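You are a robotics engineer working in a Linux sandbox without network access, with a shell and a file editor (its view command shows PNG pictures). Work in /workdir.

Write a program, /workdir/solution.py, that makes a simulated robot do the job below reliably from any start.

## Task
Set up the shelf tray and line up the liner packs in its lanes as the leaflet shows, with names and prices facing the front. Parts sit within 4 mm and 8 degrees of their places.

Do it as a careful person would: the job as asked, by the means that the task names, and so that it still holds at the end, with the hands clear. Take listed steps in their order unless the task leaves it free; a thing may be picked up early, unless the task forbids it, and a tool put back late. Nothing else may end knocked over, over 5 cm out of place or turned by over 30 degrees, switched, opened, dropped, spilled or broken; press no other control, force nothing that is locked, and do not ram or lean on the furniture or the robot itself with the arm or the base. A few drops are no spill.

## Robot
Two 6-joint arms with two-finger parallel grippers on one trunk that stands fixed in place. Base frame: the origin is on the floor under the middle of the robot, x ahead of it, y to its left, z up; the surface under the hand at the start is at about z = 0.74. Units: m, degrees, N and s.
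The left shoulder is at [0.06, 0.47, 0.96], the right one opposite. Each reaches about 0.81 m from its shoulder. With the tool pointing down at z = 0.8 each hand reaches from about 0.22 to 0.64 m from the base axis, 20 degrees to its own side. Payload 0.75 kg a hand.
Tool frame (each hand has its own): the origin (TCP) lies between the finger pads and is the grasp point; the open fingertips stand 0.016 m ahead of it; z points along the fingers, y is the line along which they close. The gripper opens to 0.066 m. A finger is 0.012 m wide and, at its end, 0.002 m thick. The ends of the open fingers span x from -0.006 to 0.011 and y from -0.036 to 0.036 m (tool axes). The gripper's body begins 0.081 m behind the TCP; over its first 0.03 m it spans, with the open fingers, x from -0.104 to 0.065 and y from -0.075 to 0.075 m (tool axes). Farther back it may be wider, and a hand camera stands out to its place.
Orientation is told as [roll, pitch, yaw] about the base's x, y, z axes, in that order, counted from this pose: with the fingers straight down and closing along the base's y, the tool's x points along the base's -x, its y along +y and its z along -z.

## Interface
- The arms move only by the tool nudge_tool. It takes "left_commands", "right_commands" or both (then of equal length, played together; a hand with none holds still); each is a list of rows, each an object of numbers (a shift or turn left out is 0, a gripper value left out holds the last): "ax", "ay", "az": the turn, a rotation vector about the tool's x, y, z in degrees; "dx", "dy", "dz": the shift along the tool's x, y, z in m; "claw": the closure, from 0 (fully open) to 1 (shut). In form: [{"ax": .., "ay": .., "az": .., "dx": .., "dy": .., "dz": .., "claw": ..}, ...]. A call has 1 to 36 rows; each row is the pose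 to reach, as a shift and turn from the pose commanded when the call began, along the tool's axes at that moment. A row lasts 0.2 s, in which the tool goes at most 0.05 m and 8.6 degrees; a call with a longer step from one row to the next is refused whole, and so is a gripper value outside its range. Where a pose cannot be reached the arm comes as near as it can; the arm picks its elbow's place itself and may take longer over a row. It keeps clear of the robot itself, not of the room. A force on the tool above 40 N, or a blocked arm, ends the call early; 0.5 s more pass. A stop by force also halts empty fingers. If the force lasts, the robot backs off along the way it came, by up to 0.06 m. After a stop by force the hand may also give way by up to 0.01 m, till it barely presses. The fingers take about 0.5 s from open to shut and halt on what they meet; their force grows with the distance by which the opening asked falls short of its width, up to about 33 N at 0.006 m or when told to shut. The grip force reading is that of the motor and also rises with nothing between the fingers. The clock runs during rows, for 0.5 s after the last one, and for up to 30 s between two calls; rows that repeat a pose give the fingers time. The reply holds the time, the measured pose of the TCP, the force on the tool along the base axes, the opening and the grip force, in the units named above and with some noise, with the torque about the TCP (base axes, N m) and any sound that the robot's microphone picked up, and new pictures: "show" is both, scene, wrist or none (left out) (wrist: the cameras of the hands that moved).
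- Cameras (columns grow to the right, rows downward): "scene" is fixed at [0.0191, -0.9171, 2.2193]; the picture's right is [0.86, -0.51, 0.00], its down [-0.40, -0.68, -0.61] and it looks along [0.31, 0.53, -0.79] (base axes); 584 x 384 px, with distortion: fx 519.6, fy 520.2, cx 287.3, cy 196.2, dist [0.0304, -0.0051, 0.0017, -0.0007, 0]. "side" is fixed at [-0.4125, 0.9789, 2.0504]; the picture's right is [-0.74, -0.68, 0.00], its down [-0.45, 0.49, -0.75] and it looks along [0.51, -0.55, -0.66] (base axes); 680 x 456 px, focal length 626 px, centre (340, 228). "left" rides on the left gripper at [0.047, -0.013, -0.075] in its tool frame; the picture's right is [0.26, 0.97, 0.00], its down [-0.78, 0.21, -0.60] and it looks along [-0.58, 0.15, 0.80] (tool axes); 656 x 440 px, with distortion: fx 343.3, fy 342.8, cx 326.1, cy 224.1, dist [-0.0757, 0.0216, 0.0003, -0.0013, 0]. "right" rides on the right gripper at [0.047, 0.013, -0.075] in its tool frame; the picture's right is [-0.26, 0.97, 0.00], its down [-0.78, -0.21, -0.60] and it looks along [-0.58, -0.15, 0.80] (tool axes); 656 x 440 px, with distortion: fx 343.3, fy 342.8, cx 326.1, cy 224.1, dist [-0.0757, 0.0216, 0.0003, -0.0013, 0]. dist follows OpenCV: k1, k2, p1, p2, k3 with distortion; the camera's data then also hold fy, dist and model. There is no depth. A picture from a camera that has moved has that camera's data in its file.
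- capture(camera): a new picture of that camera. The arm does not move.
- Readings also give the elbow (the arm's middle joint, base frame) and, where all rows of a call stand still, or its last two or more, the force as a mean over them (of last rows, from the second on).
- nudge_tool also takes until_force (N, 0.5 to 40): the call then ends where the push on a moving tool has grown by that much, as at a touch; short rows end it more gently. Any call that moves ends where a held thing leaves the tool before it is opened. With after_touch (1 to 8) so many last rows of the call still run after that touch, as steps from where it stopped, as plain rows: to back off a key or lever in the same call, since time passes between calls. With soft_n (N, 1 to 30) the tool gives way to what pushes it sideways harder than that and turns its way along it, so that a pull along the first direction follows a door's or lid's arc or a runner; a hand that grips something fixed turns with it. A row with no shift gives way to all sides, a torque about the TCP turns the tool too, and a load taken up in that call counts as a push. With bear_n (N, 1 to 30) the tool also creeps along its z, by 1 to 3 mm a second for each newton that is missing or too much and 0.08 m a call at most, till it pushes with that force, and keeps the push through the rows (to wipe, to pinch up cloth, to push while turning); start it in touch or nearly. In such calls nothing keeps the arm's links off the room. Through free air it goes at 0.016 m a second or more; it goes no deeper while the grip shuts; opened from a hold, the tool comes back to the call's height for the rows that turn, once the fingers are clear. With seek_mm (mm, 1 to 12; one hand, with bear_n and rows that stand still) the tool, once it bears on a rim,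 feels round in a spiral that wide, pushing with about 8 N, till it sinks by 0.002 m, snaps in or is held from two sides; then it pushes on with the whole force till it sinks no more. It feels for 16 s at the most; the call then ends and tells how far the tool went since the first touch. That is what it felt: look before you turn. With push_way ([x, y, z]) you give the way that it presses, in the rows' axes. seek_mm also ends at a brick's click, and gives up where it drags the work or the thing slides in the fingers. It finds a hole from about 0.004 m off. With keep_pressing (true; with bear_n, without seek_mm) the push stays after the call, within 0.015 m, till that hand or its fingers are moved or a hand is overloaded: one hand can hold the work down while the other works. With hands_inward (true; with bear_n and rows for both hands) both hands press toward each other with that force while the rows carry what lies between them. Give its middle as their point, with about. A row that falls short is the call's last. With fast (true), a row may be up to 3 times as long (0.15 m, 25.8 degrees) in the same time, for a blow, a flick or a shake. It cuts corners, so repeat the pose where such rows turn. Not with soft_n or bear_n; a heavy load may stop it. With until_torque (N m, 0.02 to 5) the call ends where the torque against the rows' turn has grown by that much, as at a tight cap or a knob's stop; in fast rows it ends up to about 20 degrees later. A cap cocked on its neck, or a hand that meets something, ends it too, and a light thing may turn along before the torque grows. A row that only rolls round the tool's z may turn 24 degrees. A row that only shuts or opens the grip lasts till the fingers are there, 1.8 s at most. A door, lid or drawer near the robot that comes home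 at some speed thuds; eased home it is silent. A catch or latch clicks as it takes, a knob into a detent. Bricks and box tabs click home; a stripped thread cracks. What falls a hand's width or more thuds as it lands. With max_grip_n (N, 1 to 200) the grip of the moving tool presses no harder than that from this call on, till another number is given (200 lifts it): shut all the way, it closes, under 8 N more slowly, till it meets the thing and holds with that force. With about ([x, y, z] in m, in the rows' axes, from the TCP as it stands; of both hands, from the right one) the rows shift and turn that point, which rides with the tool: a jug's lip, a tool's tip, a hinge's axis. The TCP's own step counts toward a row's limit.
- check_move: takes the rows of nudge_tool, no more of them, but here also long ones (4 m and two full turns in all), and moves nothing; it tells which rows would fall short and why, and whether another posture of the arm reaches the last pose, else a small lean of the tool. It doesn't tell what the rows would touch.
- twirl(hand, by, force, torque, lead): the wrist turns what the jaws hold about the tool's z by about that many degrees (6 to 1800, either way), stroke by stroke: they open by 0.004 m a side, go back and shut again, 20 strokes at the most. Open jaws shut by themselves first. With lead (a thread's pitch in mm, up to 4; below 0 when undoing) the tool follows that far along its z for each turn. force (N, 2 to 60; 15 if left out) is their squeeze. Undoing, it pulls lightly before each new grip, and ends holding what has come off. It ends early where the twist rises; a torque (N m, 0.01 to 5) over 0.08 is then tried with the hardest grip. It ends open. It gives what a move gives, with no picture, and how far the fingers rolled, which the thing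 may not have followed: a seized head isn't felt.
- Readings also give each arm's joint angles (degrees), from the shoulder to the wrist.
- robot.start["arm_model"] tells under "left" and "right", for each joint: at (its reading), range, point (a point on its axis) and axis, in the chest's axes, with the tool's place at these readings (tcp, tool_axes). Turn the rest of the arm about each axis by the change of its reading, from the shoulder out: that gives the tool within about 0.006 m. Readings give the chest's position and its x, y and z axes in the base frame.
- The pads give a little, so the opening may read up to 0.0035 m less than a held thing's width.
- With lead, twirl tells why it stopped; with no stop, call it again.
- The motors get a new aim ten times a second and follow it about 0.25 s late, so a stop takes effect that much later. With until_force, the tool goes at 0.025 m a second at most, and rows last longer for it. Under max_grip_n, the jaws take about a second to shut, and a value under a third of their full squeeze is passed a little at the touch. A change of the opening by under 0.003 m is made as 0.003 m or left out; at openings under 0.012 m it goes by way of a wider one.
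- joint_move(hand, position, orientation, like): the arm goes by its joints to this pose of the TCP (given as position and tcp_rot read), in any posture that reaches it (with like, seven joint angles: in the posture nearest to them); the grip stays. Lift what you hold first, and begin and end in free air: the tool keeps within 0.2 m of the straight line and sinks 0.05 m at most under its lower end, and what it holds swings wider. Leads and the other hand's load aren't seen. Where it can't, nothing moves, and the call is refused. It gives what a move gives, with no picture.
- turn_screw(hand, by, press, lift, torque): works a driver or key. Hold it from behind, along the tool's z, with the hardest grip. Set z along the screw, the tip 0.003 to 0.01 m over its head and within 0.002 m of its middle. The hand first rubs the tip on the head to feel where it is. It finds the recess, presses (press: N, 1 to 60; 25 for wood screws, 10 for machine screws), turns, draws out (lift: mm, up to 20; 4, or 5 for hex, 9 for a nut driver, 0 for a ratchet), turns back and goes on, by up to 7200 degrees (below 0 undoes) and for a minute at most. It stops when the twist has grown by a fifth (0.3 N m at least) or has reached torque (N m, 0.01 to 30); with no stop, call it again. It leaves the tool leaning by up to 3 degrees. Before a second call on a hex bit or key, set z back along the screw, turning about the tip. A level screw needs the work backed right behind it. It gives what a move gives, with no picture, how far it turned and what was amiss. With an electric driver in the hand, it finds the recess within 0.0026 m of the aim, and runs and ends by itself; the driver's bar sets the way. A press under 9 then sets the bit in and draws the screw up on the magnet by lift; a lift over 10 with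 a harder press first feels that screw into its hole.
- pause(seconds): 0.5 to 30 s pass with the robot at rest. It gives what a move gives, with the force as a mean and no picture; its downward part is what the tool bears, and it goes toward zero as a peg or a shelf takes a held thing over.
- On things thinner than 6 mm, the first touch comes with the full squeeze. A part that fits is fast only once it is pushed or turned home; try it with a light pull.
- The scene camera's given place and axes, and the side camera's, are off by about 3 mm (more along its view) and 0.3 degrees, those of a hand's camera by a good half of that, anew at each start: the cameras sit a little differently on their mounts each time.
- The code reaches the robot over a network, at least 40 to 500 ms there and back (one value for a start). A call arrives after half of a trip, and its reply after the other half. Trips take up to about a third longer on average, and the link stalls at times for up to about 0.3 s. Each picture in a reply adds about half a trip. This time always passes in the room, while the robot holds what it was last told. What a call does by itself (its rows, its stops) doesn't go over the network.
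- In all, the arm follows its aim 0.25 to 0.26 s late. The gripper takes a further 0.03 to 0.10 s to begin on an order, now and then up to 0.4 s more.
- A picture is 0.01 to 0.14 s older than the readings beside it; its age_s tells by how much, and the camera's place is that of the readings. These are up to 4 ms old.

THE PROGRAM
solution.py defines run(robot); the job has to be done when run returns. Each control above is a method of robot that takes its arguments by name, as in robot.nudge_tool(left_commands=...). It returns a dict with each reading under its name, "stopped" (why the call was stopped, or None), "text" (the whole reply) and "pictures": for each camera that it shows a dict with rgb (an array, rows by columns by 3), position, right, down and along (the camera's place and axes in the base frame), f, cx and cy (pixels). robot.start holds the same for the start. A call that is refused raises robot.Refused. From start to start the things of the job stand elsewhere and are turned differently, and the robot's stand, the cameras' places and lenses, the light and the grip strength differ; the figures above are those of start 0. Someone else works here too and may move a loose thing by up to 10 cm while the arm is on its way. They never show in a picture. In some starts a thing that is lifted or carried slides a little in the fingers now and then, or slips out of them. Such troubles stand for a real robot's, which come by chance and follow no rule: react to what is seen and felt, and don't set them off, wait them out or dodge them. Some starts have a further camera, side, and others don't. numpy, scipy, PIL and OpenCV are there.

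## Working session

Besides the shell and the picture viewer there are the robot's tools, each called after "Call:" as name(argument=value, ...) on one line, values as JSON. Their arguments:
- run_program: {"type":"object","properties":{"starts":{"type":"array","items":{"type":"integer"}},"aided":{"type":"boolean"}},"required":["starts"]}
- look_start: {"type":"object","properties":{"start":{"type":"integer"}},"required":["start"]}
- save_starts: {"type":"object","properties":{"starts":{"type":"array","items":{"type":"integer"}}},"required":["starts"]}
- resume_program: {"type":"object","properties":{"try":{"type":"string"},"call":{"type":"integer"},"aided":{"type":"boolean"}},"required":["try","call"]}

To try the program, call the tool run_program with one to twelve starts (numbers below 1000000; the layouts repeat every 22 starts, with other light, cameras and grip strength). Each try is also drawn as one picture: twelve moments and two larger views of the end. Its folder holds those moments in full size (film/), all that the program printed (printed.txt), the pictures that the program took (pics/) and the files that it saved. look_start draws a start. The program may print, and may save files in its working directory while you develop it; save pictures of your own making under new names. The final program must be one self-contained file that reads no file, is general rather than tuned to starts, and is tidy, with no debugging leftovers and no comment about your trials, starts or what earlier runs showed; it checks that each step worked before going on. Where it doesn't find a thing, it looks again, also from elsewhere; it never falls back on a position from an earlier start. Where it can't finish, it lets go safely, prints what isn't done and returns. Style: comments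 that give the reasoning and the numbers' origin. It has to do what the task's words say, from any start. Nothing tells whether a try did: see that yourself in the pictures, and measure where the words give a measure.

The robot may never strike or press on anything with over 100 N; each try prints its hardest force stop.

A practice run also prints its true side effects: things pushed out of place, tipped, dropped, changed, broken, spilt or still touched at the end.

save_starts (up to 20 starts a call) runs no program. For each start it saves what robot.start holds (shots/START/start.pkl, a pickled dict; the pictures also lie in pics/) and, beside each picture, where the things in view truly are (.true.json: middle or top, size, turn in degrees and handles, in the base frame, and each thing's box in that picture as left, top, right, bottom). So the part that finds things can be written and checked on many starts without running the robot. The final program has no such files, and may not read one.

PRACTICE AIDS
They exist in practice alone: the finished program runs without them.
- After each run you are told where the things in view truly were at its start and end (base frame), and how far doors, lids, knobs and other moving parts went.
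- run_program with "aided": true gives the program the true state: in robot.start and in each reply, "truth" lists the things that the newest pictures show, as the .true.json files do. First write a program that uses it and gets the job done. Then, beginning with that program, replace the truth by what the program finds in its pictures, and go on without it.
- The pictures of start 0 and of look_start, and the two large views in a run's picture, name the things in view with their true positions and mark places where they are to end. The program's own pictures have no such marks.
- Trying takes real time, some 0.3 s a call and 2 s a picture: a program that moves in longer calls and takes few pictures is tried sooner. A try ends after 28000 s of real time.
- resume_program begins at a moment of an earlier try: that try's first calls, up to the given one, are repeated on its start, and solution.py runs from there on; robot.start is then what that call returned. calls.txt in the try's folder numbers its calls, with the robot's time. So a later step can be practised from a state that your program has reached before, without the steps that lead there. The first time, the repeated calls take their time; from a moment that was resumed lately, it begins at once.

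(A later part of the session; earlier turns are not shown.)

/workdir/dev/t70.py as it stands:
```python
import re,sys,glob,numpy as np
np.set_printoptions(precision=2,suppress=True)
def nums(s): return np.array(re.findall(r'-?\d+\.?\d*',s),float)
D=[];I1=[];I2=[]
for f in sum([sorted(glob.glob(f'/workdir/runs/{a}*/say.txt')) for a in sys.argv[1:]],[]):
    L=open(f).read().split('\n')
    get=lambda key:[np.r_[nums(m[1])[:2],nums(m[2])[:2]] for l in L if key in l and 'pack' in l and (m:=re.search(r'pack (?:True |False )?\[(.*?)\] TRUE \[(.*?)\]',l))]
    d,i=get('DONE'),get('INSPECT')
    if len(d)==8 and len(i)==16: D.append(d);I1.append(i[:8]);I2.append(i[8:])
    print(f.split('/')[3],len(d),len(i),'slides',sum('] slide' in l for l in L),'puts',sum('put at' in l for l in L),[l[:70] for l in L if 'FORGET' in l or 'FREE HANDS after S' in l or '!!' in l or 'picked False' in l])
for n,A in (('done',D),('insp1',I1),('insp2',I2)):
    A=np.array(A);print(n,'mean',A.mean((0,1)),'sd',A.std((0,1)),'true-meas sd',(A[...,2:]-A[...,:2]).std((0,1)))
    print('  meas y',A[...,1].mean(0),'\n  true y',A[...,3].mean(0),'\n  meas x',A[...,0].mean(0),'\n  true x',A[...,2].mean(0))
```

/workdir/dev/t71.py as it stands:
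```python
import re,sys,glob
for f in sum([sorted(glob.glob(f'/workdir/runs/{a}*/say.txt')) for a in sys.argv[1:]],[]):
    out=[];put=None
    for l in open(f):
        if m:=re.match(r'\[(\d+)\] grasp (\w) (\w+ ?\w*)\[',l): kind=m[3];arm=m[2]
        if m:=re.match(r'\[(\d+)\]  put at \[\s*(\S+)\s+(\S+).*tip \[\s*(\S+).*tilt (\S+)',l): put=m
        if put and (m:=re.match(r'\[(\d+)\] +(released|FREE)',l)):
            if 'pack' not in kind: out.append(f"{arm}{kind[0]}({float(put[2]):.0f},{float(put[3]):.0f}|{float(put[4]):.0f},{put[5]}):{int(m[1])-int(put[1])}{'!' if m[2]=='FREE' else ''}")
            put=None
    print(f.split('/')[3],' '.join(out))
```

Call:
run_program(starts=[45,46,47,48,49,50,51,52,53,54,56,58], aided=true)

```text
start 45: the program ran to its end; ended at 2112 s after 923 calls; force stops 0; side effects: none; picture: runs/040_start45/film.png
truly, at the start (base frame, m): lane divider middle [0.588, -0.16, 0.769], turned -90.0 degrees; lane divider middle [0.588, -0.21, 0.769], turned -90.0 degrees; lane divider middle [0.588, -0.26, 0.769], turned -90.0 degrees; tall back plate middle [0.588, -0.314, 0.783], turned 0.0 degrees; low front fence middle [0.588, -0.37, 0.767], turned 0.0 degrees; plain liner pack middle [0.656, 0.391, 0.778], turned 136.0 degrees; plain liner pack middle [0.658, 0.165, 0.778], turned -86.0 degrees; plain liner pack middle [0.561, 0.28, 0.778], turned 83.0 degrees; plain liner pack middle [0.448, 0.27, 0.778], turned -93.0 degrees; price ticket middle [0.418, -0.31, 0.766], turned -90.0 degrees; rose liner pack middle [0.658, 0.27, 0.778], turned -96.0 degrees; rose liner pack middle [0.569, 0.384, 0.778], turned 87.0 degrees; rose liner pack middle [0.553, 0.165, 0.778], turned -91.0 degrees; rose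 liner pack middle [0.448, 0.165, 0.778], turned -96.0 degrees; price ticket middle [0.418, -0.2, 0.766], turned -90.0 degrees; shelf tray middle [0.55, 0.0, 0.757], turned -90.0 degrees
truly, at the end (base frame, m): lane divider middle [0.559, 0.088, 0.775], turned -90.0 degrees; lane divider middle [0.561, 0.0, 0.775], turned -90.0 degrees; lane divider middle [0.559, -0.087, 0.775], turned -90.0 degrees; tall back plate middle [0.689, 0.002, 0.789], turned 90.0 degrees; low front fence middle [0.432, 0.001, 0.773], turned -90.0 degrees; plain liner pack middle [0.53, 0.044, 0.784], turned -89.0 degrees; plain liner pack middle [0.472, 0.046, 0.784], turned -89.0 degrees; plain liner pack middle [0.59, 0.045, 0.784], turned -89.0 degrees; plain liner pack middle [0.648, 0.044, 0.784], turned -89.0 degrees; price ticket middle [0.416, 0.044, 0.772], turned -90.0 degrees; rose liner pack middle [0.473, -0.045, 0.784], turned -90.0 degrees; rose liner pack middle [0.531, -0.045, 0.784], turned -90.0 degrees; rose liner pack middle [0.59, -0.044, 0.784], turned -89.0 degrees; rose liner pack middle [0.651, -0.044, 0.784], turned -90.0 degrees; price ticket middle [0.416, -0.044, 0.772], turned -90.0 degrees; security tag middle [0.248, -0.69, 0.75], turned -110.0 degrees
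[325] FORGET plain pack[554,285,748,84] 
[536] !! stopped: stopped in row 7 (right hand): the held thing left the tool; the commanded pose is now the measured one
[536] FORGET rose pack[435,-29,840,-90] held
All parts are in their places.
calls 923 time 2111.6 cpu 124

start 46: the program ran to its end; ended at 2085 s after 848 calls; force stops 1, the hardest at 40 N; side effects: none; picture: runs/040_start46/film.png
truly, at the start (base frame, m): lane divider middle [0.588, -0.16, 0.769], turned -90.0 degrees; lane divider middle [0.588, -0.21, 0.769], turned -90.0 degrees; lane divider middle [0.588, -0.26, 0.769], turned -90.0 degrees; tall back plate middle [0.588, -0.314, 0.783], turned 0.0 degrees; low front fence middle [0.588, -0.37, 0.767], turned 0.0 degrees; plain liner pack middle [0.658, 0.375, 0.778], turned -86.0 degrees; plain liner pack middle [0.666, 0.16, 0.778], turned -168.0 degrees; plain liner pack middle [0.557, 0.26, 0.778], turned 127.0 degrees; plain liner pack middle [0.461, 0.273, 0.778], turned -119.0 degrees; price ticket middle [0.418, -0.31, 0.766], turned -90.0 degrees; rose liner pack middle [0.658, 0.27, 0.778], turned -96.0 degrees; rose liner pack middle [0.57, 0.392, 0.778], turned 134.0 degrees; rose liner pack middle [0.553, 0.165, 0.778], turned -91.0 degrees; rose liner pack middle [0.448, 0.165, 0.778], turned -96.0 degrees; price ticket middle [0.418, -0.2, 0.766], turned -90.0 degrees; shelf tray middle [0.55, 0.0, 0.757], turned -90.0 degrees
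truly, at the end (base frame, m): lane divider middle [0.558, 0.088, 0.775], turned -90.0 degrees; lane divider middle [0.558, -0.001, 0.775], turned -90.0 degrees; lane divider middle [0.558, -0.087, 0.775], turned -90.0 degrees; tall back plate middle [0.687, 0.001, 0.789], turned 90.0 degrees; low front fence middle [0.43, 0.0, 0.773], turned 90.0 degrees; plain liner pack middle [0.529, 0.045, 0.784], turned -90.0 degrees; plain liner pack middle [0.47, 0.044, 0.784], turned -90.0 degrees; plain liner pack middle [0.587, 0.043, 0.784], turned -90.0 degrees; plain liner pack middle [0.646, 0.044, 0.784], turned -90.0 degrees; price ticket middle [0.415, 0.045, 0.772], turned -90.0 degrees; rose liner pack middle [0.47, -0.044, 0.784], turned -90.0 degrees; rose liner pack middle [0.646, -0.044, 0.784], turned -90.0 degrees; rose liner pack middle [0.53, -0.045, 0.784], turned -90.0 degrees; rose liner pack middle [0.588, -0.046, 0.784], turned -90.0 degrees; price ticket middle [0.414, -0.043, 0.772], turned -90.0 degrees; security tag middle [0.248, -0.69, 0.75], turned -110.0 degrees
[301] !! stopped: stopped in row 4 (left hand): the held thing left the tool; the commanded pose is now the measured one
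[301] FORGET plain pack[571,221,795,125] held
[740] !! stopped: stopped in row 3 (right hand): the force on the tool passed its limit at 40 N (the readings are from after the
All parts are in their places.
calls 848 time 2085.2 cpu 115

start 47: the program ran to its end; ended at 2069 s after 855 calls; force stops 1, the hardest at 40 N; side effects: none; picture: runs/040_start47/film.png
truly, at the start (base frame, m): lane divider middle [0.588, -0.16, 0.769], turned -90.0 degrees; lane divider middle [0.588, -0.21, 0.769], turned -90.0 degrees; lane divider middle [0.588, -0.26, 0.769], turned -90.0 degrees; tall back plate middle [0.588, -0.313, 0.783], turned 0.0 degrees; low front fence middle [0.588, -0.37, 0.767], turned 0.0 degrees; plain liner pack middle [0.658, 0.375, 0.778], turned -86.0 degrees; plain liner pack middle [0.658, 0.165, 0.778], turned -86.0 degrees; plain liner pack middle [0.553, 0.27, 0.778], turned -90.0 degrees; plain liner pack middle [0.448, 0.27, 0.778], turned -93.0 degrees; price ticket middle [0.418, -0.31, 0.766], turned -90.0 degrees; rose liner pack middle [0.658, 0.27, 0.778], turned -96.0 degrees; rose liner pack middle [0.553, 0.375, 0.778], turned -92.0 degrees; rose liner pack middle [0.552, 0.145, 0.778], turned 173.0 degrees; rose liner pack middle [0.448, 0.165, 0.778], turned -96.0 degrees; price ticket middle [0.418, -0.2, 0.766], turned -90.0 degrees; shelf tray middle [0.55, 0.0, 0.757], turned -90.0 degrees
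truly, at the end (base frame, m): lane divider middle [0.557, 0.088, 0.775], turned -91.0 degrees; lane divider middle [0.556, -0.001, 0.775], turned -91.0 degrees; lane divider middle [0.554, -0.089, 0.775], turned -91.0 degrees; tall back plate middle [0.685, -0.002, 0.789], turned 89.0 degrees; low front fence middle [0.428, 0.0, 0.773], turned 89.0 degrees; plain liner pack middle [0.526, 0.042, 0.784], turned -90.0 degrees; plain liner pack middle [0.468, 0.045, 0.784], turned -90.0 degrees; plain liner pack middle [0.645, 0.04, 0.784], turned -91.0 degrees; plain liner pack middle [0.587, 0.043, 0.784], turned -90.0 degrees; price ticket middle [0.413, 0.045, 0.772], turned -91.0 degrees; rose liner pack middle [0.526, -0.045, 0.784], turned -91.0 degrees; rose liner pack middle [0.586, -0.046, 0.784], turned -91.0 degrees; rose liner pack middle [0.468, -0.044, 0.784], turned -91.0 degrees; rose liner pack middle [0.643, -0.046, 0.784], turned -90.0 degrees; price ticket middle [0.412, -0.043, 0.772], turned -91.0 degrees; security tag middle [0.248, -0.69, 0.75], turned -110.0 degrees
[742] !! stopped: stopped in row 4 (left hand): the force on the tool passed its limit at 40 N (the readings are from after the 
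All parts are in their places.
calls 855 time 2068.8 cpu 98

start 48: the program ran to its end; ended at 2159 s after 952 calls; force stops 0; side effects: none; picture: runs/040_start48/film.png
truly, at the start (base frame, m): lane divider middle [0.588, -0.11, 0.769], turned -90.0 degrees; lane divider middle [0.588, -0.16, 0.769], turned -90.0 degrees; lane divider middle [0.588, -0.21, 0.769], turned -90.0 degrees; tall back plate middle [0.588, -0.263, 0.783], turned 0.0 degrees; low front fence middle [0.588, -0.32, 0.767], turned 0.0 degrees; plain liner pack middle [0.658, 0.425, 0.778], turned -86.0 degrees; plain liner pack middle [0.632, 0.226, 0.778], turned -176.0 degrees; plain liner pack middle [0.568, 0.319, 0.778], turned -156.0 degrees; plain liner pack middle [0.434, 0.328, 0.778], turned -120.0 degrees; price ticket middle [0.418, -0.26, 0.766], turned -90.0 degrees; rose liner pack middle [0.658, 0.32, 0.778], turned -96.0 degrees; rose liner pack middle [0.542, 0.444, 0.778], turned -37.0 degrees; rose liner pack middle [0.553, 0.215, 0.778], turned -91.0 degrees; rose liner pack middle [0.448, 0.215, 0.778], turned -96.0 degrees; price ticket middle [0.418, -0.15, 0.766], turned -90.0 degrees; shelf tray middle [0.55, 0.05, 0.757], turned -90.0 degrees
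truly, at the end (base frame, m): lane divider middle [0.565, 0.137, 0.775], turned -89.0 degrees; lane divider middle [0.566, 0.05, 0.775], turned -90.0 degrees; lane divider middle [0.565, -0.039, 0.775], turned -90.0 degrees; tall back plate middle [0.695, 0.05, 0.789], turned 90.0 degrees; low front fence middle [0.438, 0.048, 0.773], turned 90.0 degrees; plain liner pack middle [0.478, 0.091, 0.784], turned -89.0 degrees; plain liner pack middle [0.535, 0.094, 0.784], turned -89.0 degrees; plain liner pack middle [0.595, 0.092, 0.784], turned -89.0 degrees; plain liner pack middle [0.655, 0.092, 0.784], turned -89.0 degrees; price ticket middle [0.422, 0.092, 0.772], turned -90.0 degrees; rose liner pack middle [0.477, 0.006, 0.784], turned -89.0 degrees; rose liner pack middle [0.536, 0.003, 0.784], turned -90.0 degrees; rose liner pack middle [0.653, 0.008, 0.784], turned -89.0 degrees; rose liner pack middle [0.595, 0.005, 0.784], turned -90.0 degrees; price ticket middle [0.422, 0.005, 0.772], turned -90.0 degrees; security tag middle [0.248, -0.64, 0.75], turned -110.0 degrees
[551] !! stopped: stopped in row 7 (left hand): the held thing left the tool; the commanded pose is now the measured one
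[551] FORGET rose pack[548,450,834,-36] held
Not in place: rose pack.
calls 952 time 2159.4 cpu 124

start 49: the program ran to its end; ended at 1971 s after 842 calls; force stops 0; side effects: none; picture: runs/040_start49/film.png
truly, at the start (base frame, m): lane divider middle [0.588, -0.11, 0.769], turned -90.0 degrees; lane divider middle [0.588, -0.16, 0.769], turned -90.0 degrees; lane divider middle [0.588, -0.21, 0.769], turned -90.0 degrees; tall back plate middle [0.588, -0.263, 0.783], turned 0.0 degrees; low front fence middle [0.588, -0.32, 0.767], turned 0.0 degrees; plain liner pack middle [0.658, 0.425, 0.778], turned -86.0 degrees; plain liner pack middle [0.64, 0.22, 0.778], turned 49.0 degrees; plain liner pack middle [0.553, 0.329, 0.778], turned -44.0 degrees; plain liner pack middle [0.448, 0.32, 0.778], turned -93.0 degrees; price ticket middle [0.418, -0.26, 0.766], turned -90.0 degrees; rose liner pack middle [0.675, 0.312, 0.778], turned -169.0 degrees; rose liner pack middle [0.553, 0.425, 0.778], turned -92.0 degrees; rose liner pack middle [0.553, 0.215, 0.778], turned -91.0 degrees; rose liner pack middle [0.448, 0.215, 0.778], turned -96.0 degrees; price ticket middle [0.418, -0.15, 0.766], turned -90.0 degrees; shelf tray middle [0.55, 0.05, 0.757], turned -90.0 degrees
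truly, at the end (base frame, m): lane divider middle [0.557, 0.05, 0.775], turned -90.0 degrees; lane divider middle [0.558, -0.038, 0.775], turned -90.0 degrees; lane divider middle [0.558, 0.137, 0.775], turned -90.0 degrees; tall back plate middle [0.687, 0.049, 0.789], turned 90.0 degrees; low front fence middle [0.43, 0.049, 0.773], turned 90.0 degrees; plain liner pack middle [0.529, 0.094, 0.784], turned -90.0 degrees; plain liner pack middle [0.469, 0.094, 0.784], turned -89.0 degrees; plain liner pack middle [0.587, 0.093, 0.784], turned -90.0 degrees; plain liner pack middle [0.646, 0.094, 0.784], turned -89.0 degrees; price ticket middle [0.414, 0.094, 0.772], turned -90.0 degrees; rose liner pack middle [0.469, 0.006, 0.784], turned -90.0 degrees; rose liner pack middle [0.527, 0.006, 0.784], turned -90.0 degrees; rose liner pack middle [0.647, 0.004, 0.784], turned -90.0 degrees; rose liner pack middle [0.588, 0.004, 0.784], turned -90.0 degrees; price ticket middle [0.414, 0.005, 0.772], turned -90.0 degrees; security tag middle [0.248, -0.64, 0.75], turned -110.0 degrees
All parts are in their places.
calls 842 time 1971.0 cpu 90

start 50: the program ran to its end; ended at 1967 s after 870 calls; force stops 0; side effects: none; picture: runs/040_start50/film.png
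truly, at the start (base frame, m): lane divider middle [0.588, -0.11, 0.769], turned -90.0 degrees; lane divider middle [0.588, -0.16, 0.769], turned -90.0 degrees; lane divider middle [0.588, -0.21, 0.769], turned -90.0 degrees; tall back plate middle [0.588, -0.264, 0.783], turned 0.0 degrees; low front fence middle [0.588, -0.32, 0.767], turned 0.0 degrees; plain liner pack middle [0.658, 0.425, 0.778], turned -86.0 degrees; plain liner pack middle [0.658, 0.215, 0.778], turned -86.0 degrees; plain liner pack middle [0.553, 0.32, 0.778], turned -90.0 degrees; plain liner pack middle [0.448, 0.32, 0.778], turned -93.0 degrees; price ticket middle [0.418, -0.26, 0.766], turned -90.0 degrees; rose liner pack middle [0.658, 0.32, 0.778], turned -96.0 degrees; rose liner pack middle [0.553, 0.425, 0.778], turned -92.0 degrees; rose liner pack middle [0.572, 0.226, 0.778], turned -149.0 degrees; rose liner pack middle [0.448, 0.215, 0.778], turned -96.0 degrees; price ticket middle [0.418, -0.15, 0.766], turned -90.0 degrees; shelf tray middle [0.55, 0.05, 0.757], turned -90.0 degrees
truly, at the end (base frame, m): lane divider middle [0.565, 0.052, 0.775], turned -91.0 degrees; lane divider middle [0.563, -0.036, 0.775], turned -91.0 degrees; lane divider middle [0.566, 0.14, 0.775], turned -91.0 degrees; tall back plate middle [0.697, 0.05, 0.789], turned 89.0 degrees; low front fence middle [0.437, 0.053, 0.773], turned 89.0 degrees; plain liner pack middle [0.537, 0.097, 0.784], turned -90.0 degrees; plain liner pack middle [0.479, 0.098, 0.784], turned -90.0 degrees; plain liner pack middle [0.655, 0.094, 0.784], turned -91.0 degrees; plain liner pack middle [0.595, 0.094, 0.784], turned -90.0 degrees; price ticket middle [0.422, 0.098, 0.772], turned -90.0 degrees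; rose liner pack middle [0.478, 0.008, 0.784], turned -90.0 degrees; rose liner pack middle [0.652, 0.006, 0.784], turned -90.0 degrees; rose liner pack middle [0.534, 0.008, 0.784], turned -90.0 degrees; rose liner pack middle [0.594, 0.006, 0.784], turned -90.0 degrees; price ticket middle [0.421, 0.01, 0.772], turned -91.0 degrees; security tag middle [0.248, -0.64, 0.75], turned -110.0 degrees
[531] FORGET rose pack[449,214,748,-96] 
All parts are in their places.
calls 870 time 1967.3 cpu 84

start 51: the program ran to its end; ended at 1849 s after 788 calls; force stops 0; side effects: none; picture: runs/040_start51/film.png
truly, at the start (base frame, m): lane divider middle [0.588, -0.11, 0.769], turned -90.0 degrees; lane divider middle [0.588, -0.16, 0.769], turned -90.0 degrees; lane divider middle [0.588, -0.21, 0.769], turned -90.0 degrees; tall back plate middle [0.588, -0.263, 0.783], turned 0.0 degrees; low front fence middle [0.588, -0.32, 0.767], turned 0.0 degrees; plain liner pack middle [0.658, 0.425, 0.778], turned -86.0 degrees; plain liner pack middle [0.645, 0.198, 0.778], turned 9.0 degrees; plain liner pack middle [0.553, 0.32, 0.778], turned -90.0 degrees; plain liner pack middle [0.448, 0.32, 0.778], turned -93.0 degrees; price ticket middle [0.418, -0.26, 0.766], turned -90.0 degrees; rose liner pack middle [0.658, 0.32, 0.778], turned -96.0 degrees; rose liner pack middle [0.55, 0.444, 0.778], turned 5.0 degrees; rose liner pack middle [0.553, 0.215, 0.778], turned -91.0 degrees; rose liner pack middle [0.448, 0.215, 0.778], turned -96.0 degrees; price ticket middle [0.418, -0.15, 0.766], turned -90.0 degrees; shelf tray middle [0.55, 0.05, 0.757], turned -90.0 degrees
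truly, at the end (base frame, m): lane divider middle [0.557, 0.05, 0.775], turned -90.0 degrees; lane divider middle [0.557, -0.039, 0.775], turned -90.0 degrees; lane divider middle [0.558, 0.137, 0.775], turned -90.0 degrees; tall back plate middle [0.686, 0.049, 0.789], turned 90.0 degrees; low front fence middle [0.429, 0.049, 0.773], turned 90.0 degrees; plain liner pack middle [0.47, 0.093, 0.784], turned -89.0 degrees; plain liner pack middle [0.528, 0.092, 0.784], turned -90.0 degrees; plain liner pack middle [0.586, 0.093, 0.784], turned -90.0 degrees; plain liner pack middle [0.645, 0.094, 0.784], turned -90.0 degrees; price ticket middle [0.413, 0.094, 0.772], turned -90.0 degrees; rose liner pack middle [0.468, 0.007, 0.784], turned -90.0 degrees; rose liner pack middle [0.527, 0.005, 0.784], turned -90.0 degrees; rose liner pack middle [0.646, 0.003, 0.784], turned -91.0 degrees; rose liner pack middle [0.586, 0.005, 0.784], turned -90.0 degrees; price ticket middle [0.413, 0.006, 0.772], turned -90.0 degrees; security tag middle [0.248, -0.64, 0.75], turned -110.0 degrees
All parts are in their places.
calls 788 time 1849.2 cpu 95

start 52: the program ran to its end; ended at 1979 s after 792 calls; force stops 0; side effects: none; picture: runs/040_start52/film.png
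truly, at the start (base frame, m): lane divider middle [0.588, -0.11, 0.769], turned -90.0 degrees; lane divider middle [0.588, -0.16, 0.769], turned -90.0 degrees; lane divider middle [0.588, -0.21, 0.769], turned -90.0 degrees; tall back plate middle [0.588, -0.264, 0.783], turned 0.0 degrees; low front fence middle [0.588, -0.32, 0.767], turned 0.0 degrees; plain liner pack middle [0.657, 0.414, 0.778], turned -101.0 degrees; plain liner pack middle [0.658, 0.215, 0.778], turned -86.0 degrees; plain liner pack middle [0.54, 0.328, 0.778], turned 13.0 degrees; plain liner pack middle [0.448, 0.32, 0.778], turned -93.0 degrees; price ticket middle [0.418, -0.26, 0.766], turned -90.0 degrees; rose liner pack middle [0.658, 0.32, 0.778], turned -96.0 degrees; rose liner pack middle [0.553, 0.425, 0.778], turned -92.0 degrees; rose liner pack middle [0.553, 0.215, 0.778], turned -91.0 degrees; rose liner pack middle [0.448, 0.215, 0.778], turned -96.0 degrees; price ticket middle [0.418, -0.15, 0.766], turned -90.0 degrees; shelf tray middle [0.55, 0.05, 0.757], turned -90.0 degrees
truly, at the end (base frame, m): lane divider middle [0.564, 0.049, 0.775], turned -90.0 degrees; lane divider middle [0.565, -0.039, 0.775], turned -90.0 degrees; lane divider middle [0.564, 0.137, 0.775], turned -90.0 degrees; tall back plate middle [0.694, 0.049, 0.789], turned 90.0 degrees; low front fence middle [0.436, 0.048, 0.773], turned 90.0 degrees; plain liner pack middle [0.535, 0.092, 0.784], turned -89.0 degrees; plain liner pack middle [0.475, 0.091, 0.784], turned -89.0 degrees; plain liner pack middle [0.594, 0.092, 0.784], turned -89.0 degrees; plain liner pack middle [0.651, 0.093, 0.784], turned -89.0 degrees; price ticket middle [0.42, 0.093, 0.772], turned -90.0 degrees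; rose liner pack middle [0.477, 0.004, 0.784], turned -89.0 degrees; rose liner pack middle [0.536, 0.003, 0.784], turned -90.0 degrees; rose liner pack middle [0.594, 0.005, 0.784], turned -90.0 degrees; rose liner pack middle [0.652, 0.005, 0.784], turned -90.0 degrees; price ticket middle [0.421, 0.004, 0.772], turned -90.0 degrees; security tag middle [0.248, -0.64, 0.75], turned -110.0 degrees
All parts are in their places.
calls 792 time 1978.8 cpu 85

start 53: the program ran to its end; ended at 1956 s after 767 calls; force stops 0; side effects: none; picture: runs/040_start53/film.png
truly, at the start (base frame, m): lane divider middle [0.588, -0.11, 0.769], turned -90.0 degrees; lane divider middle [0.588, -0.16, 0.769], turned -90.0 degrees; lane divider middle [0.588, -0.21, 0.769], turned -90.0 degrees; tall back plate middle [0.588, -0.263, 0.783], turned 0.0 degrees; low front fence middle [0.588, -0.32, 0.767], turned 0.0 degrees; plain liner pack middle [0.658, 0.425, 0.778], turned -86.0 degrees; plain liner pack middle [0.633, 0.197, 0.778], turned -174.0 degrees; plain liner pack middle [0.553, 0.32, 0.778], turned -90.0 degrees; plain liner pack middle [0.448, 0.32, 0.778], turned -93.0 degrees; price ticket middle [0.418, -0.26, 0.766], turned -90.0 degrees; rose liner pack middle [0.647, 0.301, 0.778], turned -177.0 degrees; rose liner pack middle [0.553, 0.425, 0.778], turned -92.0 degrees; rose liner pack middle [0.553, 0.215, 0.778], turned -91.0 degrees; rose liner pack middle [0.448, 0.215, 0.778], turned -96.0 degrees; price ticket middle [0.418, -0.15, 0.766], turned -90.0 degrees; shelf tray middle [0.55, 0.05, 0.757], turned -90.0 degrees
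truly, at the end (base frame, m): lane divider middle [0.558, 0.05, 0.775], turned -90.0 degrees; lane divider middle [0.557, -0.038, 0.775], turned -90.0 degrees; lane divider middle [0.558, 0.137, 0.775], turned -90.0 degrees; tall back plate middle [0.687, 0.049, 0.789], turned 90.0 degrees; low front fence middle [0.429, 0.049, 0.773], turned 90.0 degrees; plain liner pack middle [0.47, 0.095, 0.784], turned -89.0 degrees; plain liner pack middle [0.529, 0.093, 0.784], turned -90.0 degrees; plain liner pack middle [0.645, 0.093, 0.784], turned -90.0 degrees; plain liner pack middle [0.587, 0.094, 0.784], turned -90.0 degrees; price ticket middle [0.414, 0.095, 0.772], turned -90.0 degrees; rose liner pack middle [0.471, 0.005, 0.784], turned -90.0 degrees; rose liner pack middle [0.527, 0.006, 0.784], turned -90.0 degrees; rose liner pack middle [0.645, 0.004, 0.784], turned -90.0 degrees; rose liner pack middle [0.586, 0.006, 0.784], turned -90.0 degrees; price ticket middle [0.413, 0.006, 0.772], turned -90.0 degrees; security tag middle [0.248, -0.64, 0.75], turned -110.0 degrees
[318] FORGET plain pack[445,328,748,-94] 
All parts are in their places.
calls 767 time 1956.1 cpu 98

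start 54: the program ran to its end; ended at 2307 s after 841 calls; force stops 0; side effects: none; picture: runs/040_start54/film.png
truly, at the start (base frame, m): lane divider middle [0.588, -0.11, 0.769], turned -90.0 degrees; lane divider middle [0.588, -0.16, 0.769], turned -90.0 degrees; lane divider middle [0.588, -0.21, 0.769], turned -90.0 degrees; tall back plate middle [0.588, -0.263, 0.783], turned 0.0 degrees; low front fence middle [0.588, -0.32, 0.767], turned 0.0 degrees; plain liner pack middle [0.658, 0.425, 0.778], turned -86.0 degrees; plain liner pack middle [0.658, 0.215, 0.778], turned -86.0 degrees; plain liner pack middle [0.562, 0.307, 0.778], turned -103.0 degrees; plain liner pack middle [0.432, 0.328, 0.778], turned -132.0 degrees; price ticket middle [0.418, -0.26, 0.766], turned -90.0 degrees; rose liner pack middle [0.658, 0.32, 0.778], turned -96.0 degrees; rose liner pack middle [0.553, 0.425, 0.778], turned -92.0 degrees; rose liner pack middle [0.553, 0.215, 0.778], turned -91.0 degrees; rose liner pack middle [0.466, 0.226, 0.778], turned 121.0 degrees; price ticket middle [0.418, -0.15, 0.766], turned -90.0 degrees; shelf tray middle [0.55, 0.05, 0.757], turned -90.0 degrees
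truly, at the end (base frame, m): lane divider middle [0.557, 0.05, 0.775], turned -90.0 degrees; lane divider middle [0.557, 0.138, 0.775], turned -90.0 degrees; lane divider middle [0.556, -0.038, 0.775], turned -90.0 degrees; tall back plate middle [0.686, 0.05, 0.789], turned 90.0 degrees; low front fence middle [0.429, 0.049, 0.773], turned 90.0 degrees; plain liner pack middle [0.528, 0.095, 0.784], turned -90.0 degrees; plain liner pack middle [0.468, 0.094, 0.784], turned -89.0 degrees; plain liner pack middle [0.587, 0.095, 0.784], turned -90.0 degrees; plain liner pack middle [0.646, 0.095, 0.784], turned -90.0 degrees; price ticket middle [0.413, 0.093, 0.772], turned -90.0 degrees; rose liner pack middle [0.47, 0.006, 0.784], turned -90.0 degrees; rose liner pack middle [0.529, 0.004, 0.784], turned -90.0 degrees; rose liner pack middle [0.645, 0.004, 0.784], turned -90.0 degrees; rose liner pack middle [0.586, 0.004, 0.784], turned -89.0 degrees; price ticket middle [0.414, 0.006, 0.772], turned -90.0 degrees; security tag middle [0.248, -0.64, 0.75], turned -110.0 degrees
All parts are in their places.
calls 841 time 2306.9 cpu 80

start 56: the program ran to its end; ended at 1974 s after 742 calls; force stops 0; side effects: none; picture: runs/040_start56/film.png
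truly, at the start (base frame, m): lane divider middle [0.588, -0.11, 0.769], turned -90.0 degrees; lane divider middle [0.588, -0.16, 0.769], turned -90.0 degrees; lane divider middle [0.588, -0.21, 0.769], turned -90.0 degrees; tall back plate middle [0.588, -0.264, 0.783], turned 0.0 degrees; low front fence middle [0.588, -0.32, 0.767], turned 0.0 degrees; plain liner pack middle [0.658, 0.425, 0.778], turned -86.0 degrees; plain liner pack middle [0.658, 0.215, 0.778], turned -86.0 degrees; plain liner pack middle [0.553, 0.32, 0.778], turned -90.0 degrees; plain liner pack middle [0.448, 0.32, 0.778], turned -93.0 degrees; price ticket middle [0.418, -0.26, 0.766], turned -90.0 degrees; rose liner pack middle [0.658, 0.32, 0.778], turned -96.0 degrees; rose liner pack middle [0.563, 0.443, 0.778], turned -48.0 degrees; rose liner pack middle [0.553, 0.215, 0.778], turned -91.0 degrees; rose liner pack middle [0.448, 0.215, 0.778], turned -96.0 degrees; price ticket middle [0.418, -0.15, 0.766], turned -90.0 degrees; security tag middle [0.248, -0.64, 0.75], turned -110.0 degrees
truly, at the end (base frame, m): lane divider middle [0.557, 0.049, 0.775], turned -90.0 degrees; lane divider middle [0.558, -0.039, 0.775], turned -90.0 degrees; lane divider middle [0.557, 0.137, 0.775], turned -90.0 degrees; tall back plate middle [0.687, 0.049, 0.789], turned 90.0 degrees; low front fence middle [0.43, 0.049, 0.773], turned 90.0 degrees; plain liner pack middle [0.527, 0.091, 0.784], turned -89.0 degrees; plain liner pack middle [0.468, 0.093, 0.784], turned -90.0 degrees; plain liner pack middle [0.588, 0.092, 0.784], turned -90.0 degrees; plain liner pack middle [0.647, 0.092, 0.784], turned -90.0 degrees; price ticket middle [0.414, 0.094, 0.772], turned -90.0 degrees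; rose liner pack middle [0.469, 0.006, 0.784], turned -90.0 degrees; rose liner pack middle [0.645, 0.005, 0.784], turned -90.0 degrees; rose liner pack middle [0.586, 0.004, 0.784], turned -90.0 degrees; rose liner pack middle [0.527, 0.005, 0.784], turned -90.0 degrees; price ticket middle [0.414, 0.005, 0.772], turned -90.0 degrees; security tag middle [0.248, -0.64, 0.75], turned -110.0 degrees
All parts are in their places.
calls 742 time 1974.2 cpu 84

start 58: the program ran to its end; ended at 1976 s after 826 calls; force stops 0; side effects: none; picture: runs/040_start58/film.png
truly, at the start (base frame, m): lane divider middle [0.588, -0.11, 0.769], turned -90.0 degrees; lane divider middle [0.588, -0.16, 0.769], turned -90.0 degrees; lane divider middle [0.588, -0.21, 0.769], turned -90.0 degrees; tall back plate middle [0.588, -0.264, 0.783], turned 0.0 degrees; low front fence middle [0.588, -0.32, 0.767], turned 0.0 degrees; plain liner pack middle [0.658, 0.425, 0.778], turned -86.0 degrees; plain liner pack middle [0.658, 0.215, 0.778], turned -86.0 degrees; plain liner pack middle [0.553, 0.32, 0.778], turned -90.0 degrees; plain liner pack middle [0.448, 0.32, 0.778], turned -93.0 degrees; price ticket middle [0.418, -0.26, 0.766], turned -90.0 degrees; rose liner pack middle [0.639, 0.338, 0.778], turned -174.0 degrees; rose liner pack middle [0.553, 0.425, 0.778], turned -92.0 degrees; rose liner pack middle [0.543, 0.198, 0.778], turned 169.0 degrees; rose liner pack middle [0.448, 0.215, 0.778], turned -96.0 degrees; price ticket middle [0.418, -0.15, 0.766], turned -90.0 degrees; shelf tray middle [0.55, 0.05, 0.757], turned -90.0 degrees
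truly, at the end (base frame, m): lane divider middle [0.56, 0.05, 0.775], turned -90.0 degrees; lane divider middle [0.559, -0.038, 0.775], turned -90.0 degrees; lane divider middle [0.56, 0.138, 0.775], turned -90.0 degrees; tall back plate middle [0.689, 0.05, 0.789], turned 90.0 degrees; low front fence middle [0.432, 0.05, 0.773], turned 90.0 degrees; plain liner pack middle [0.53, 0.093, 0.784], turned -90.0 degrees; plain liner pack middle [0.472, 0.093, 0.784], turned -89.0 degrees; plain liner pack middle [0.648, 0.092, 0.784], turned -90.0 degrees; plain liner pack middle [0.589, 0.093, 0.784], turned -89.0 degrees; price ticket middle [0.415, 0.094, 0.772], turned -90.0 degrees; rose liner pack middle [0.472, 0.006, 0.784], turned -90.0 degrees; rose liner pack middle [0.591, 0.005, 0.784], turned -90.0 degrees; rose liner pack middle [0.53, 0.005, 0.784], turned -90.0 degrees; rose liner pack middle [0.647, 0.005, 0.784], turned -90.0 degrees; price ticket middle [0.416, 0.007, 0.772], turned -90.0 degrees; security tag middle [0.248, -0.64, 0.75], turned -110.0 degrees
[338] FORGET plain pack[660,433,748,-85] 
All parts are in their places.
calls 826 time 1976.0 cpu 91
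```

```bash
cd /workdir; python3 dev/t70.py 040 | cut -c1-220; python3 dev/t71.py 040 | sed 's/|[^)]*)/)/g'; grep -h "tray off goal" runs/040_start{48,50,52,45,49}/say.txt; sed -n '/^\[551\]/,$p' runs/040_start48/say.txt | grep -v "fit tray\|INSPECT.*True" | cut -c1-170
```

```text
040_start45 8 16 slides 2 puts 21 ['[317]   picked False gap 65.8', '[325] FORGET plain pack[554,285,748,84] ', '[325]   picked False gap 65.8', '[536] !! stopped: stopped in row 7 (right hand): the held thing left t', '
040_start46 8 16 slides 2 puts 18 ['[301] !! stopped: stopped in row 4 (left hand): the held thing left th', '[301] FORGET plain pack[571,221,795,125] held', '[740] !! stopped: stopped in row 3 (right hand): the force on
040_start47 8 16 slides 1 puts 20 ['[742] !! stopped: stopped in row 4 (left hand): the force on the tool ']
040_start48 8 40 slides 2 puts 18 ['[551] !! stopped: stopped in row 7 (left hand): the held thing left th', '[551] FORGET rose pack[548,450,834,-36] held']
040_start49 8 16 slides 1 puts 20 []
040_start50 8 16 slides 1 puts 19 ['[523]   picked False gap 66.1', '[531] FORGET rose pack[449,214,748,-96] ', '[531]   picked False gap 66.1']
040_start51 8 16 slides 1 puts 18 []
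040_start52 8 16 slides 0 puts 18 []
040_start53 8 16 slides 1 puts 17 ['[309]   picked False gap 66.0', '[318] FORGET plain pack[445,328,748,-94] ', '[318]   picked False gap 66.0']
040_start54 8 16 slides 1 puts 18 []
040_start56 8 16 slides 0 puts 18 []
040_start58 8 16 slides 2 puts 19 ['[330]   picked False gap 65.9', '[338] FORGET plain pack[660,433,748,-85] ', '[338]   picked False gap 65.9']
done mean [ 0.17  0.05  0.59 -0.11] sd [0.9  0.72 0.98 0.92] true-meas sd [0.53 0.66]
  meas y [-0.1   0.25 -0.08  0.24 -0.08  0.05 -0.05  0.19] 
  true y [-0.73 -0.25 -0.05  0.15 -0.45 -0.35 -0.05  0.87] 
  meas x [ 0.1   0.36  0.17 -0.29  0.25  0.59  0.53 -0.34] 
  true x [ 0.38  0.47  0.56 -0.07  0.8   1.07  1.07  0.44]
insp1 mean [ 0.24 -0.02  0.6  -0.1 ] sd [0.97 0.85 0.97 0.93] true-meas sd [0.57 0.61]
  meas y [-0.45 -0.01 -0.15  0.05 -0.06 -0.04 -0.2   0.69] 
  true y [-0.64 -0.25 -0.05  0.15 -0.45 -0.35 -0.05  0.87] 
  meas x [ 0.    0.45  0.3  -0.31  0.55  0.65  0.63 -0.35] 
  true x [0.38 0.47 0.56 0.02 0.8  1.07 1.07 0.44]
insp2 mean [ 0.08 -0.42  0.44 -0.71] sd [0.9  0.98 0.93 1.06] true-meas sd [0.55 0.53]
  meas y [-0.9  -0.68 -0.55 -0.23 -0.86 -0.58 -0.27  0.71] 
  true y [-1.4  -0.85 -0.65 -0.27 -1.4  -0.75 -0.73  0.38] 
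  meas x [ 0.17  0.39  0.26 -0.2   0.04  0.16  0.39 -0.55] 
  true x [ 0.53  0.54  0.64  0.09  0.6   0.68  0.51 -0.04]
040_start45 Rb(-122,0):22 Rb(138,0):15 Rd(8,0):21 Ld(8,88):13 Rd(8,-0):16 Rd(8,-88):12 Rf(-122,-0):15 Rp(-137,44):13 Rr(-137,-44):15
040_start46 Rb(138,-0):15 Rd(8,0):21 Ld(8,88):12 Rd(8,0):12 Rd(8,-88):13 Rf(-122,-0):13 Rp(-137,44):11 Rr(-137,-44):15
040_start47 Rb(-122,-0):20 Rb(138,0):15 Rd(8,0):21 Ld(8,88):13 Rd(8,0):16 Rd(8,-88):12 Rf(-122,0):13 Rp(-137,44):11 Rr(-137,-44):15
040_start48 Rb(-122,0):19 Lb(138,0):16 Rd(8,0):22 Ld(8,88):13 Rd(8,0):15 Rd(8,-88):13 Rf(-122,0):15 Rp(-137,-44):21 Lp(-137,44):26 Rr(-137,-44):12
040_start49 Rb(-122,0):21 Lb(138,0):16 Rd(8,-88):22 Ld(8,88):15 Rd(8,0):13 Rd(8,-88):11 Rf(-122,0):12 Rp(-137,-44):18 Lp(-137,44):14 Rr(-137,-44):13
040_start50 Rb(-122,0):22 Lb(138,-0):16 Rd(8,-88):22 Ld(8,88):16 Rd(8,0):16 Rd(8,-88):13 Rf(-122,0):12 Rp(-137,-44):21 Lp(-137,44):20 Rr(-137,-44):16
040_start51 Rb(-122,0):18 Lb(138,0):14 Rd(8,-88):20 Ld(8,88):16 Rd(8,0):16 Rd(8,-88):15 Rf(-122,0):15 Rp(-137,-44):21 Lp(-137,44):14 Rr(-137,-44):12
040_start52 Rb(-122,0):23 Lb(138,-0):16 Rd(8,-88):22 Ld(8,88):14 Rd(8,-0):16 Rd(8,-88):14 Rf(-122,0):15 Rp(-137,-44):20 Lp(-137,44):13 Rr(-137,-44):14
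040_start53 Rb(-122,-0):23 Lb(138,0):16 Rd(8,-88):22 Ld(8,88):13 Rd(8,0):16 Rd(8,-88):12 Rf(-122,0):11 Rp(-137,44):15 Rr(-137,-44):13
040_start54 Rb(-122,-0):22 Lb(138,-0):14 Rd(8,-88):22 Ld(8,88):15 Rd(8,0):16 Rd(8,-88):14 Rf(-122,0):12 Rp(-137,-44):21 Lp(-137,44):12 Rr(-137,-44):16
040_start56 Rb(-122,0):20 Lb(138,-0):12 Rd(8,-88):22 Ld(8,88):21 Rd(8,-0):12 Rd(8,-88):15 Rf(-122,0):15 Rp(-137,-44):17 Lp(-137,44):12 Rr(-137,-44):16
040_start58 Rb(-122,0):18 Lb(138,-0):16 Rd(8,-88):20 Ld(8,88):12 Rd(8,0):16 Rd(8,-88):15 Rf(-122,-0):15 Rp(-137,-44):19 Lp(-137,44):14 Rr(-137,-44):13
[97] tray off goal by [-0.2 -2.2  0.6 -0.  -0.   0.3]
[712] tray off goal by [ 8.1 -0.9 -0.1  0.  -0.   0.4]
[81] tray off goal by [ 0.3 -0.1  0.   0.  -0.1  0.1]
[730] tray off goal by [ 7.3  2.8  0.   0.   0.  -0.6]
[93] tray off goal by [-0.3 -0.4  0.1 -0.  -0.1 -0.2]
[659] tray off goal by [ 5.2  1.5 -0.1  0.  -0.   1.6]
[103] tray off goal by [-0.5 -1.6  0.4 -0.1 -0.   0.1]
[822] tray off goal by [2.  0.7 0.1 0.  0.  0.2]
[92] tray off goal by [ 1.2  2.  -0.   0.  -0.1  0.1]
[716] tray off goal by [-0.  -0.  -0.1  0.   0.  -0.1]
[551] !! stopped: stopped in row 7 (left hand): the held thing left the tool; the commanded pose is now the measured one
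[551] FORGET rose pack[548,450,834,-36] held
[557] survey -> 15 missing []
[557] grasp L rose pack[526,452,748,-66] tip [ 0.  0. 39.] tilt 12 lean -0 cam 0.2
[567]  put at [-33.4 -44.2   5.5] tip [ 0.3 -0.  38.1] tilt 12 lean -0 cam 0.2
[578]   released rose pack[405,6,754,-90] true-est [-8.2 -3.2  0.7] yaw -90.0 tilt 0
[578] push left [  1.2 -10.7   0.   -0.   -0.1  -0.8] tip [  0.  -30.   29.5] tilt 0 lean -0 cam 0.2
[590] DONE rose pack [ 1.6 -1.1 -0.5  0.  -0.2 -0.5] TRUE [1.8 0.4 1. ] yaw -90.0 tilt 0 t 1407.0
[590] grasp L rose pack[666,325,748,-97] tip [ 0.   0.  32.4] tilt 0 lean 15 cam 0.0
[601]  put at [-86.6 -44.2   5.5] tip [ 0.1 -0.  31.6] tilt 0 lean 12 cam -0.0
[616]   released rose pack[347,10,754,-90] true-est [-8.  -3.   0.9] yaw -89.0 tilt 0
[616] slide right tip [ 0.  0. 50.] tilt -12 lean 0 cam 0.2 [array([-3.5, -9.7, -0.3, -0. , -0.1,  0. ])]
[616] grasp R rose pack[347,10,754,-90] tip [ 0.  0. 50.] tilt -12 lean 0 cam 0.2
[636]   released rose pack[353,8,754,-89] true-est [-8.8 -2.3  1. ] yaw -89.0 tilt 0
[636] push right [-2.  -4.5 -0.3  0.  -0.1  0.4] tip [  0.  -30.   29.5] tilt 0 lean -0 cam 0.2
[648] DONE rose pack [-1.9 -0.2  0.1 -0.  -0.  -0.4] TRUE [-1.2  0.6  1. ] yaw -89.0 tilt 0 t 1537.0
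[712] tray off goal by [ 8.1 -0.9 -0.1  0.  -0.   0.4]
[712] grasp R fence[597,-317,748,0] tip [-57.6   0.   24. ] tilt 6 lean 0 cam -0.1
[722]  put at [-122.     0.     8.5] tip [-57.8  -0.   25.8] tilt 6 lean 0 cam -0.1
[737]   released fence[441,49,754,91] true-est [-5.7 -0.8  0.5] yaw 90.0 tilt 5
[737] DONE fence [-1.2  3.1  0.3 -1.7  0.  -0.3] TRUE [ 1.  -1.   0.5] yaw 90.0 tilt 5 t 1715.5
[737] grasp R plain ticket[428,-257,748,-90] tip [ 0.  0. 22.] tilt -12 lean 0 cam 0.2
[748]  put at [-136.8  -44.2    5.5] tip [ 0.1 -0.  22. ] tilt -12 lean 0 cam 0.2
[759]     fit plain ticket BAD 0.70 n=7 moved [ 0.   0.1  0.1 -0.  -0.   0. ] sd [2.2 1.  1.8 1.2 1.9 0.5]
[759]     fit plain ticket BAD 0.00 n=0 moved [ 0.1  0.1  0.6 -0.  -1.4  0. ] sd [6.  1.2 3.3 1.2 6.2 0.5]
[759]    measure l False plain ticket[431,6,755,-89] held true-est [-9.1 -2.3 -1. ] yaw -90.0 tilt 0
[769]     fit plain ticket BAD 0.85 n=11 moved [-0.4  0.7 -0.  -0.6 -0.  -0. ] sd [1.4 1.3 0.5 2.3 0.2 0.6]
[769]     fit plain ticket BAD 0.92 n=11 moved [-0.2  0.3 -0.  -1.3 -0.8 -0. ] sd [1.8 1.3 2.  2.4 1.8 0.7]
[769]    measure l False plain ticket[431,7,753,-89]  true-est [-8.7 -2.5  0.5] yaw -90.0 tilt 0
[769]   released plain ticket[431,7,753,-89] true-est [-9.5 -2.8  0.5] yaw -90.0 tilt 0
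[769] grasp L plain ticket[431,7,753,-89] tip [ 0.  0. 22.] tilt 18 lean -0 cam 0.3
[782]  put at [-136.8   44.2    5.5] tip [ 0.9 -0.  23.2] tilt 18 lean -0 cam 0.3
[787]     fit plain ticket BAD 0.47 n=9 moved [ 0.   0.6  0.7 -0.  -0.1  0. ] sd [2.2 0.7 1.7 0.9 2.  0.5]
[787]     fit plain ticket BAD 0.50 n=10 moved [ 0.7  0.2  2.1 -0.1  0.7  0. ] sd [5.  1.  2.7 0.9 4.6 0.5]
[787]    measure r False plain ticket[428,97,787,-89] held true-est [-8.4 -3.1  0.7] yaw -89.0 tilt 0
[789]     fit plain ticket BAD 0.67 n=10 moved [-0.1 -1.1 -0.9 -0.4  0.3 -0. ] sd [2.2 0.7 1.8 1.1 1.8 0.5]
[789]     fit plain ticket BAD 0.59 n=10 moved [-0.6 -0.4 -3.  -0.2  1.3 -0. ] sd [6.3 1.1 3.3 1.2 4.4 0.5]
[789]    measure r False plain ticket[428,97,788,-89] held true-est [-7.3 -2.8  0.3] yaw -89.0 tilt 0
[791]     fit plain ticket BAD 0.50 n=8 moved [0.1 0.9 0.8 0.3 0.  0. ] sd [2.2 0.9 1.6 1.  1.9 0.5]
[791]     fit plain ticket BAD 0.53 n=8 moved [ 1.2  0.5  2.9  0.4 -2.3  0. ] sd [6.6 1.2 2.7 1.  6.1 0.5]
[791]    measure r False plain ticket[429,97,788,-89] held true-est [-7.5 -2.7 -0.1] yaw -89.0 tilt 0
[798]     fit plain ticket BAD 0.00 n=0 moved [0. 0. 0. 0. 0. 0.] sd [2.2 1.3 2.  1.2 2.  0.5]
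[798]     fit plain ticket BAD 0.00 n=0 moved [0. 0. 0. 0. 0. 0.] sd [ 7.6  1.3  6.   1.2 10.   0.5]
[798]    measure r False plain ticket[430,95,754,-89] held true-est [-7.8 -2.9  0.4] yaw -90.0 tilt 0
[802]     fit plain ticket BAD 0.00 n=0 moved [ 0.5  1.2 -0.  -1.1 -0.   0.1] sd [2.  3.  0.5 4.  0.2 0.7]
[802]     fit plain ticket BAD 1.00 n=11 moved [ 0.4  0.8 -0.5 -1.   0.4 -0. ] sd [1.9 1.3 3.4 2.8 3.1 0.7]
[802]    measure r False plain ticket[430,95,753,-89]  true-est [-7.7 -3.5  0.5] yaw -90.0 tilt 0
[804]     fit plain ticket BAD 0.53 n=10 moved [-0.1  0.5  0.  -0.4  0.  -0.1] sd [0.9 1.  0.5 1.9 0.2 0.6]
[804]     fit plain ticket BAD 0.43 n=10 moved [ 0.1  0.6  0.5 -0.   0.3 -0. ] sd [1.8 0.9 1.6 1.7 1.1 0.6]
[804]    measure r False plain ticket[430,95,754,-89]  true-est [-7.9 -3.2  0.5] yaw -90.0 tilt 0
[808]   released plain ticket[432,95,754,-89] true-est [-9.8 -2.6  0.5] yaw -90.0 tilt 0
[808] DONE plain ticket [ 0.1  1.  -0.  -0.7 -0.   0. ] TRUE [1.2 0.8 0.5] yaw -90.0 tilt 0 t 1880.2
[808] grasp R rose ticket[427,-147,748,-90] tip [ 0.  0. 22.] tilt -12 lean 0 cam 0.2
[818]  put at [-136.8  -44.2    5.5] tip [ 0.1  0.  21.9] tilt -12 lean -0 cam 0.2
[826]     fit rose ticket BAD 0.83 n=10 moved [-0.   0.2  0.1 -0.  -0.1  0. ] sd [1.8 0.8 1.7 1.1 2.  0.5]
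[826]     fit rose ticket BAD 0.77 n=10 moved [ 0.2  0.1  0.5 -0.  -1.3  0. ] sd [3.9 1.1 3.4 1.2 6.5 0.5]
[826]    measure l False rose ticket[432,7,756,-89] held true-est [-9.7 -1.5 -1.6] yaw -90.0 tilt 0
[830]   released rose ticket[432,6,754,-89] true-est [-10.   -0.8   0.5] yaw -90.0 tilt 0
[830] DONE rose ticket [-0.   0.6  0.  -0.7 -0.1 -0.1] TRUE [-0.2  0.8  0.5] yaw -90.0 tilt 0 t 1931.4
[857]     fit plain ticket BAD 0.00 n=0 moved [0. 0. 0. 0. 0. 0.] sd [2.  3.  0.5 4.  0.2 0.7]
[857]     fit plain ticket BAD 0.00 n=0 moved [0. 0. 0. 0. 0. 0.] sd [2.  2.  5.  4.  4.  0.7]
[857]    measure l False plain ticket[430,94,753,-89]  true-est [-8.4 -2.   0.5] yaw -90.0 tilt 0
[861] INSPECT rose pack False [-3.6 -2.7 -0.6 -0.1  0.1  2.4] TRUE [-3.2 -2.   1. ] yaw -89.0 tilt 0
[887]     fit plain ticket BAD 0.00 n=0 moved [0. 0. 0. 0. 0. 0.] sd [2.  3.  0.5 4.  0.2 0.7]
[887]     fit plain ticket BAD 0.00 n=0 moved [0. 0. 0. 0. 0. 0.] sd [2.  2.  5.  4.  4.  0.7]
[887]    measure l False plain ticket[430,93,753,-89]  true-est [-8.4 -1.3  0.5] yaw -90.0 tilt 0
[891] INSPECT rose pack False [-3.4 -2.6 -0.3 -0.3 -0.1  2.1] TRUE [-3.2 -2.   1. ] yaw -89.0 tilt 0
[917]     fit plain ticket BAD 0.00 n=0 moved [0. 0. 0. 0. 0. 0.] sd [2.  3.  0.5 4.  0.2 0.7]
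[917]     fit plain ticket BAD 0.00 n=0 moved [0. 0. 0. 0. 0. 0.] sd [2.  2.  5.  4.  4.  0.7]
[917]    measure l False plain ticket[431,93,753,-89]  true-est [-8.9 -1.2  0.5] yaw -90.0 tilt 0
[921] INSPECT rose pack False [-3.3 -2.7 -0.5 -0.3 -0.1  1.8] TRUE [-3.2 -2.   1. ] yaw -89.0 tilt 0
[947]     fit plain ticket BAD 0.00 n=0 moved [0. 0. 0. 0. 0. 0.] sd [2.  3.  0.5 4.  0.2 0.7]
[947]     fit plain ticket BAD 0.00 n=0 moved [0. 0. 0. 0. 0. 0.] sd [2.  2.  5.  4.  4.  0.7]
[947]    measure l False plain ticket[430,93,753,-89]  true-est [-8.4 -1.   0.5] yaw -90.0 tilt 0
[951] INSPECT rose pack False [-3.4 -2.6 -0.6 -0.2 -0.   1.8] TRUE [-3.2 -2.   1. ] yaw -89.0 tilt 0
[951] FREE HANDS after None
```

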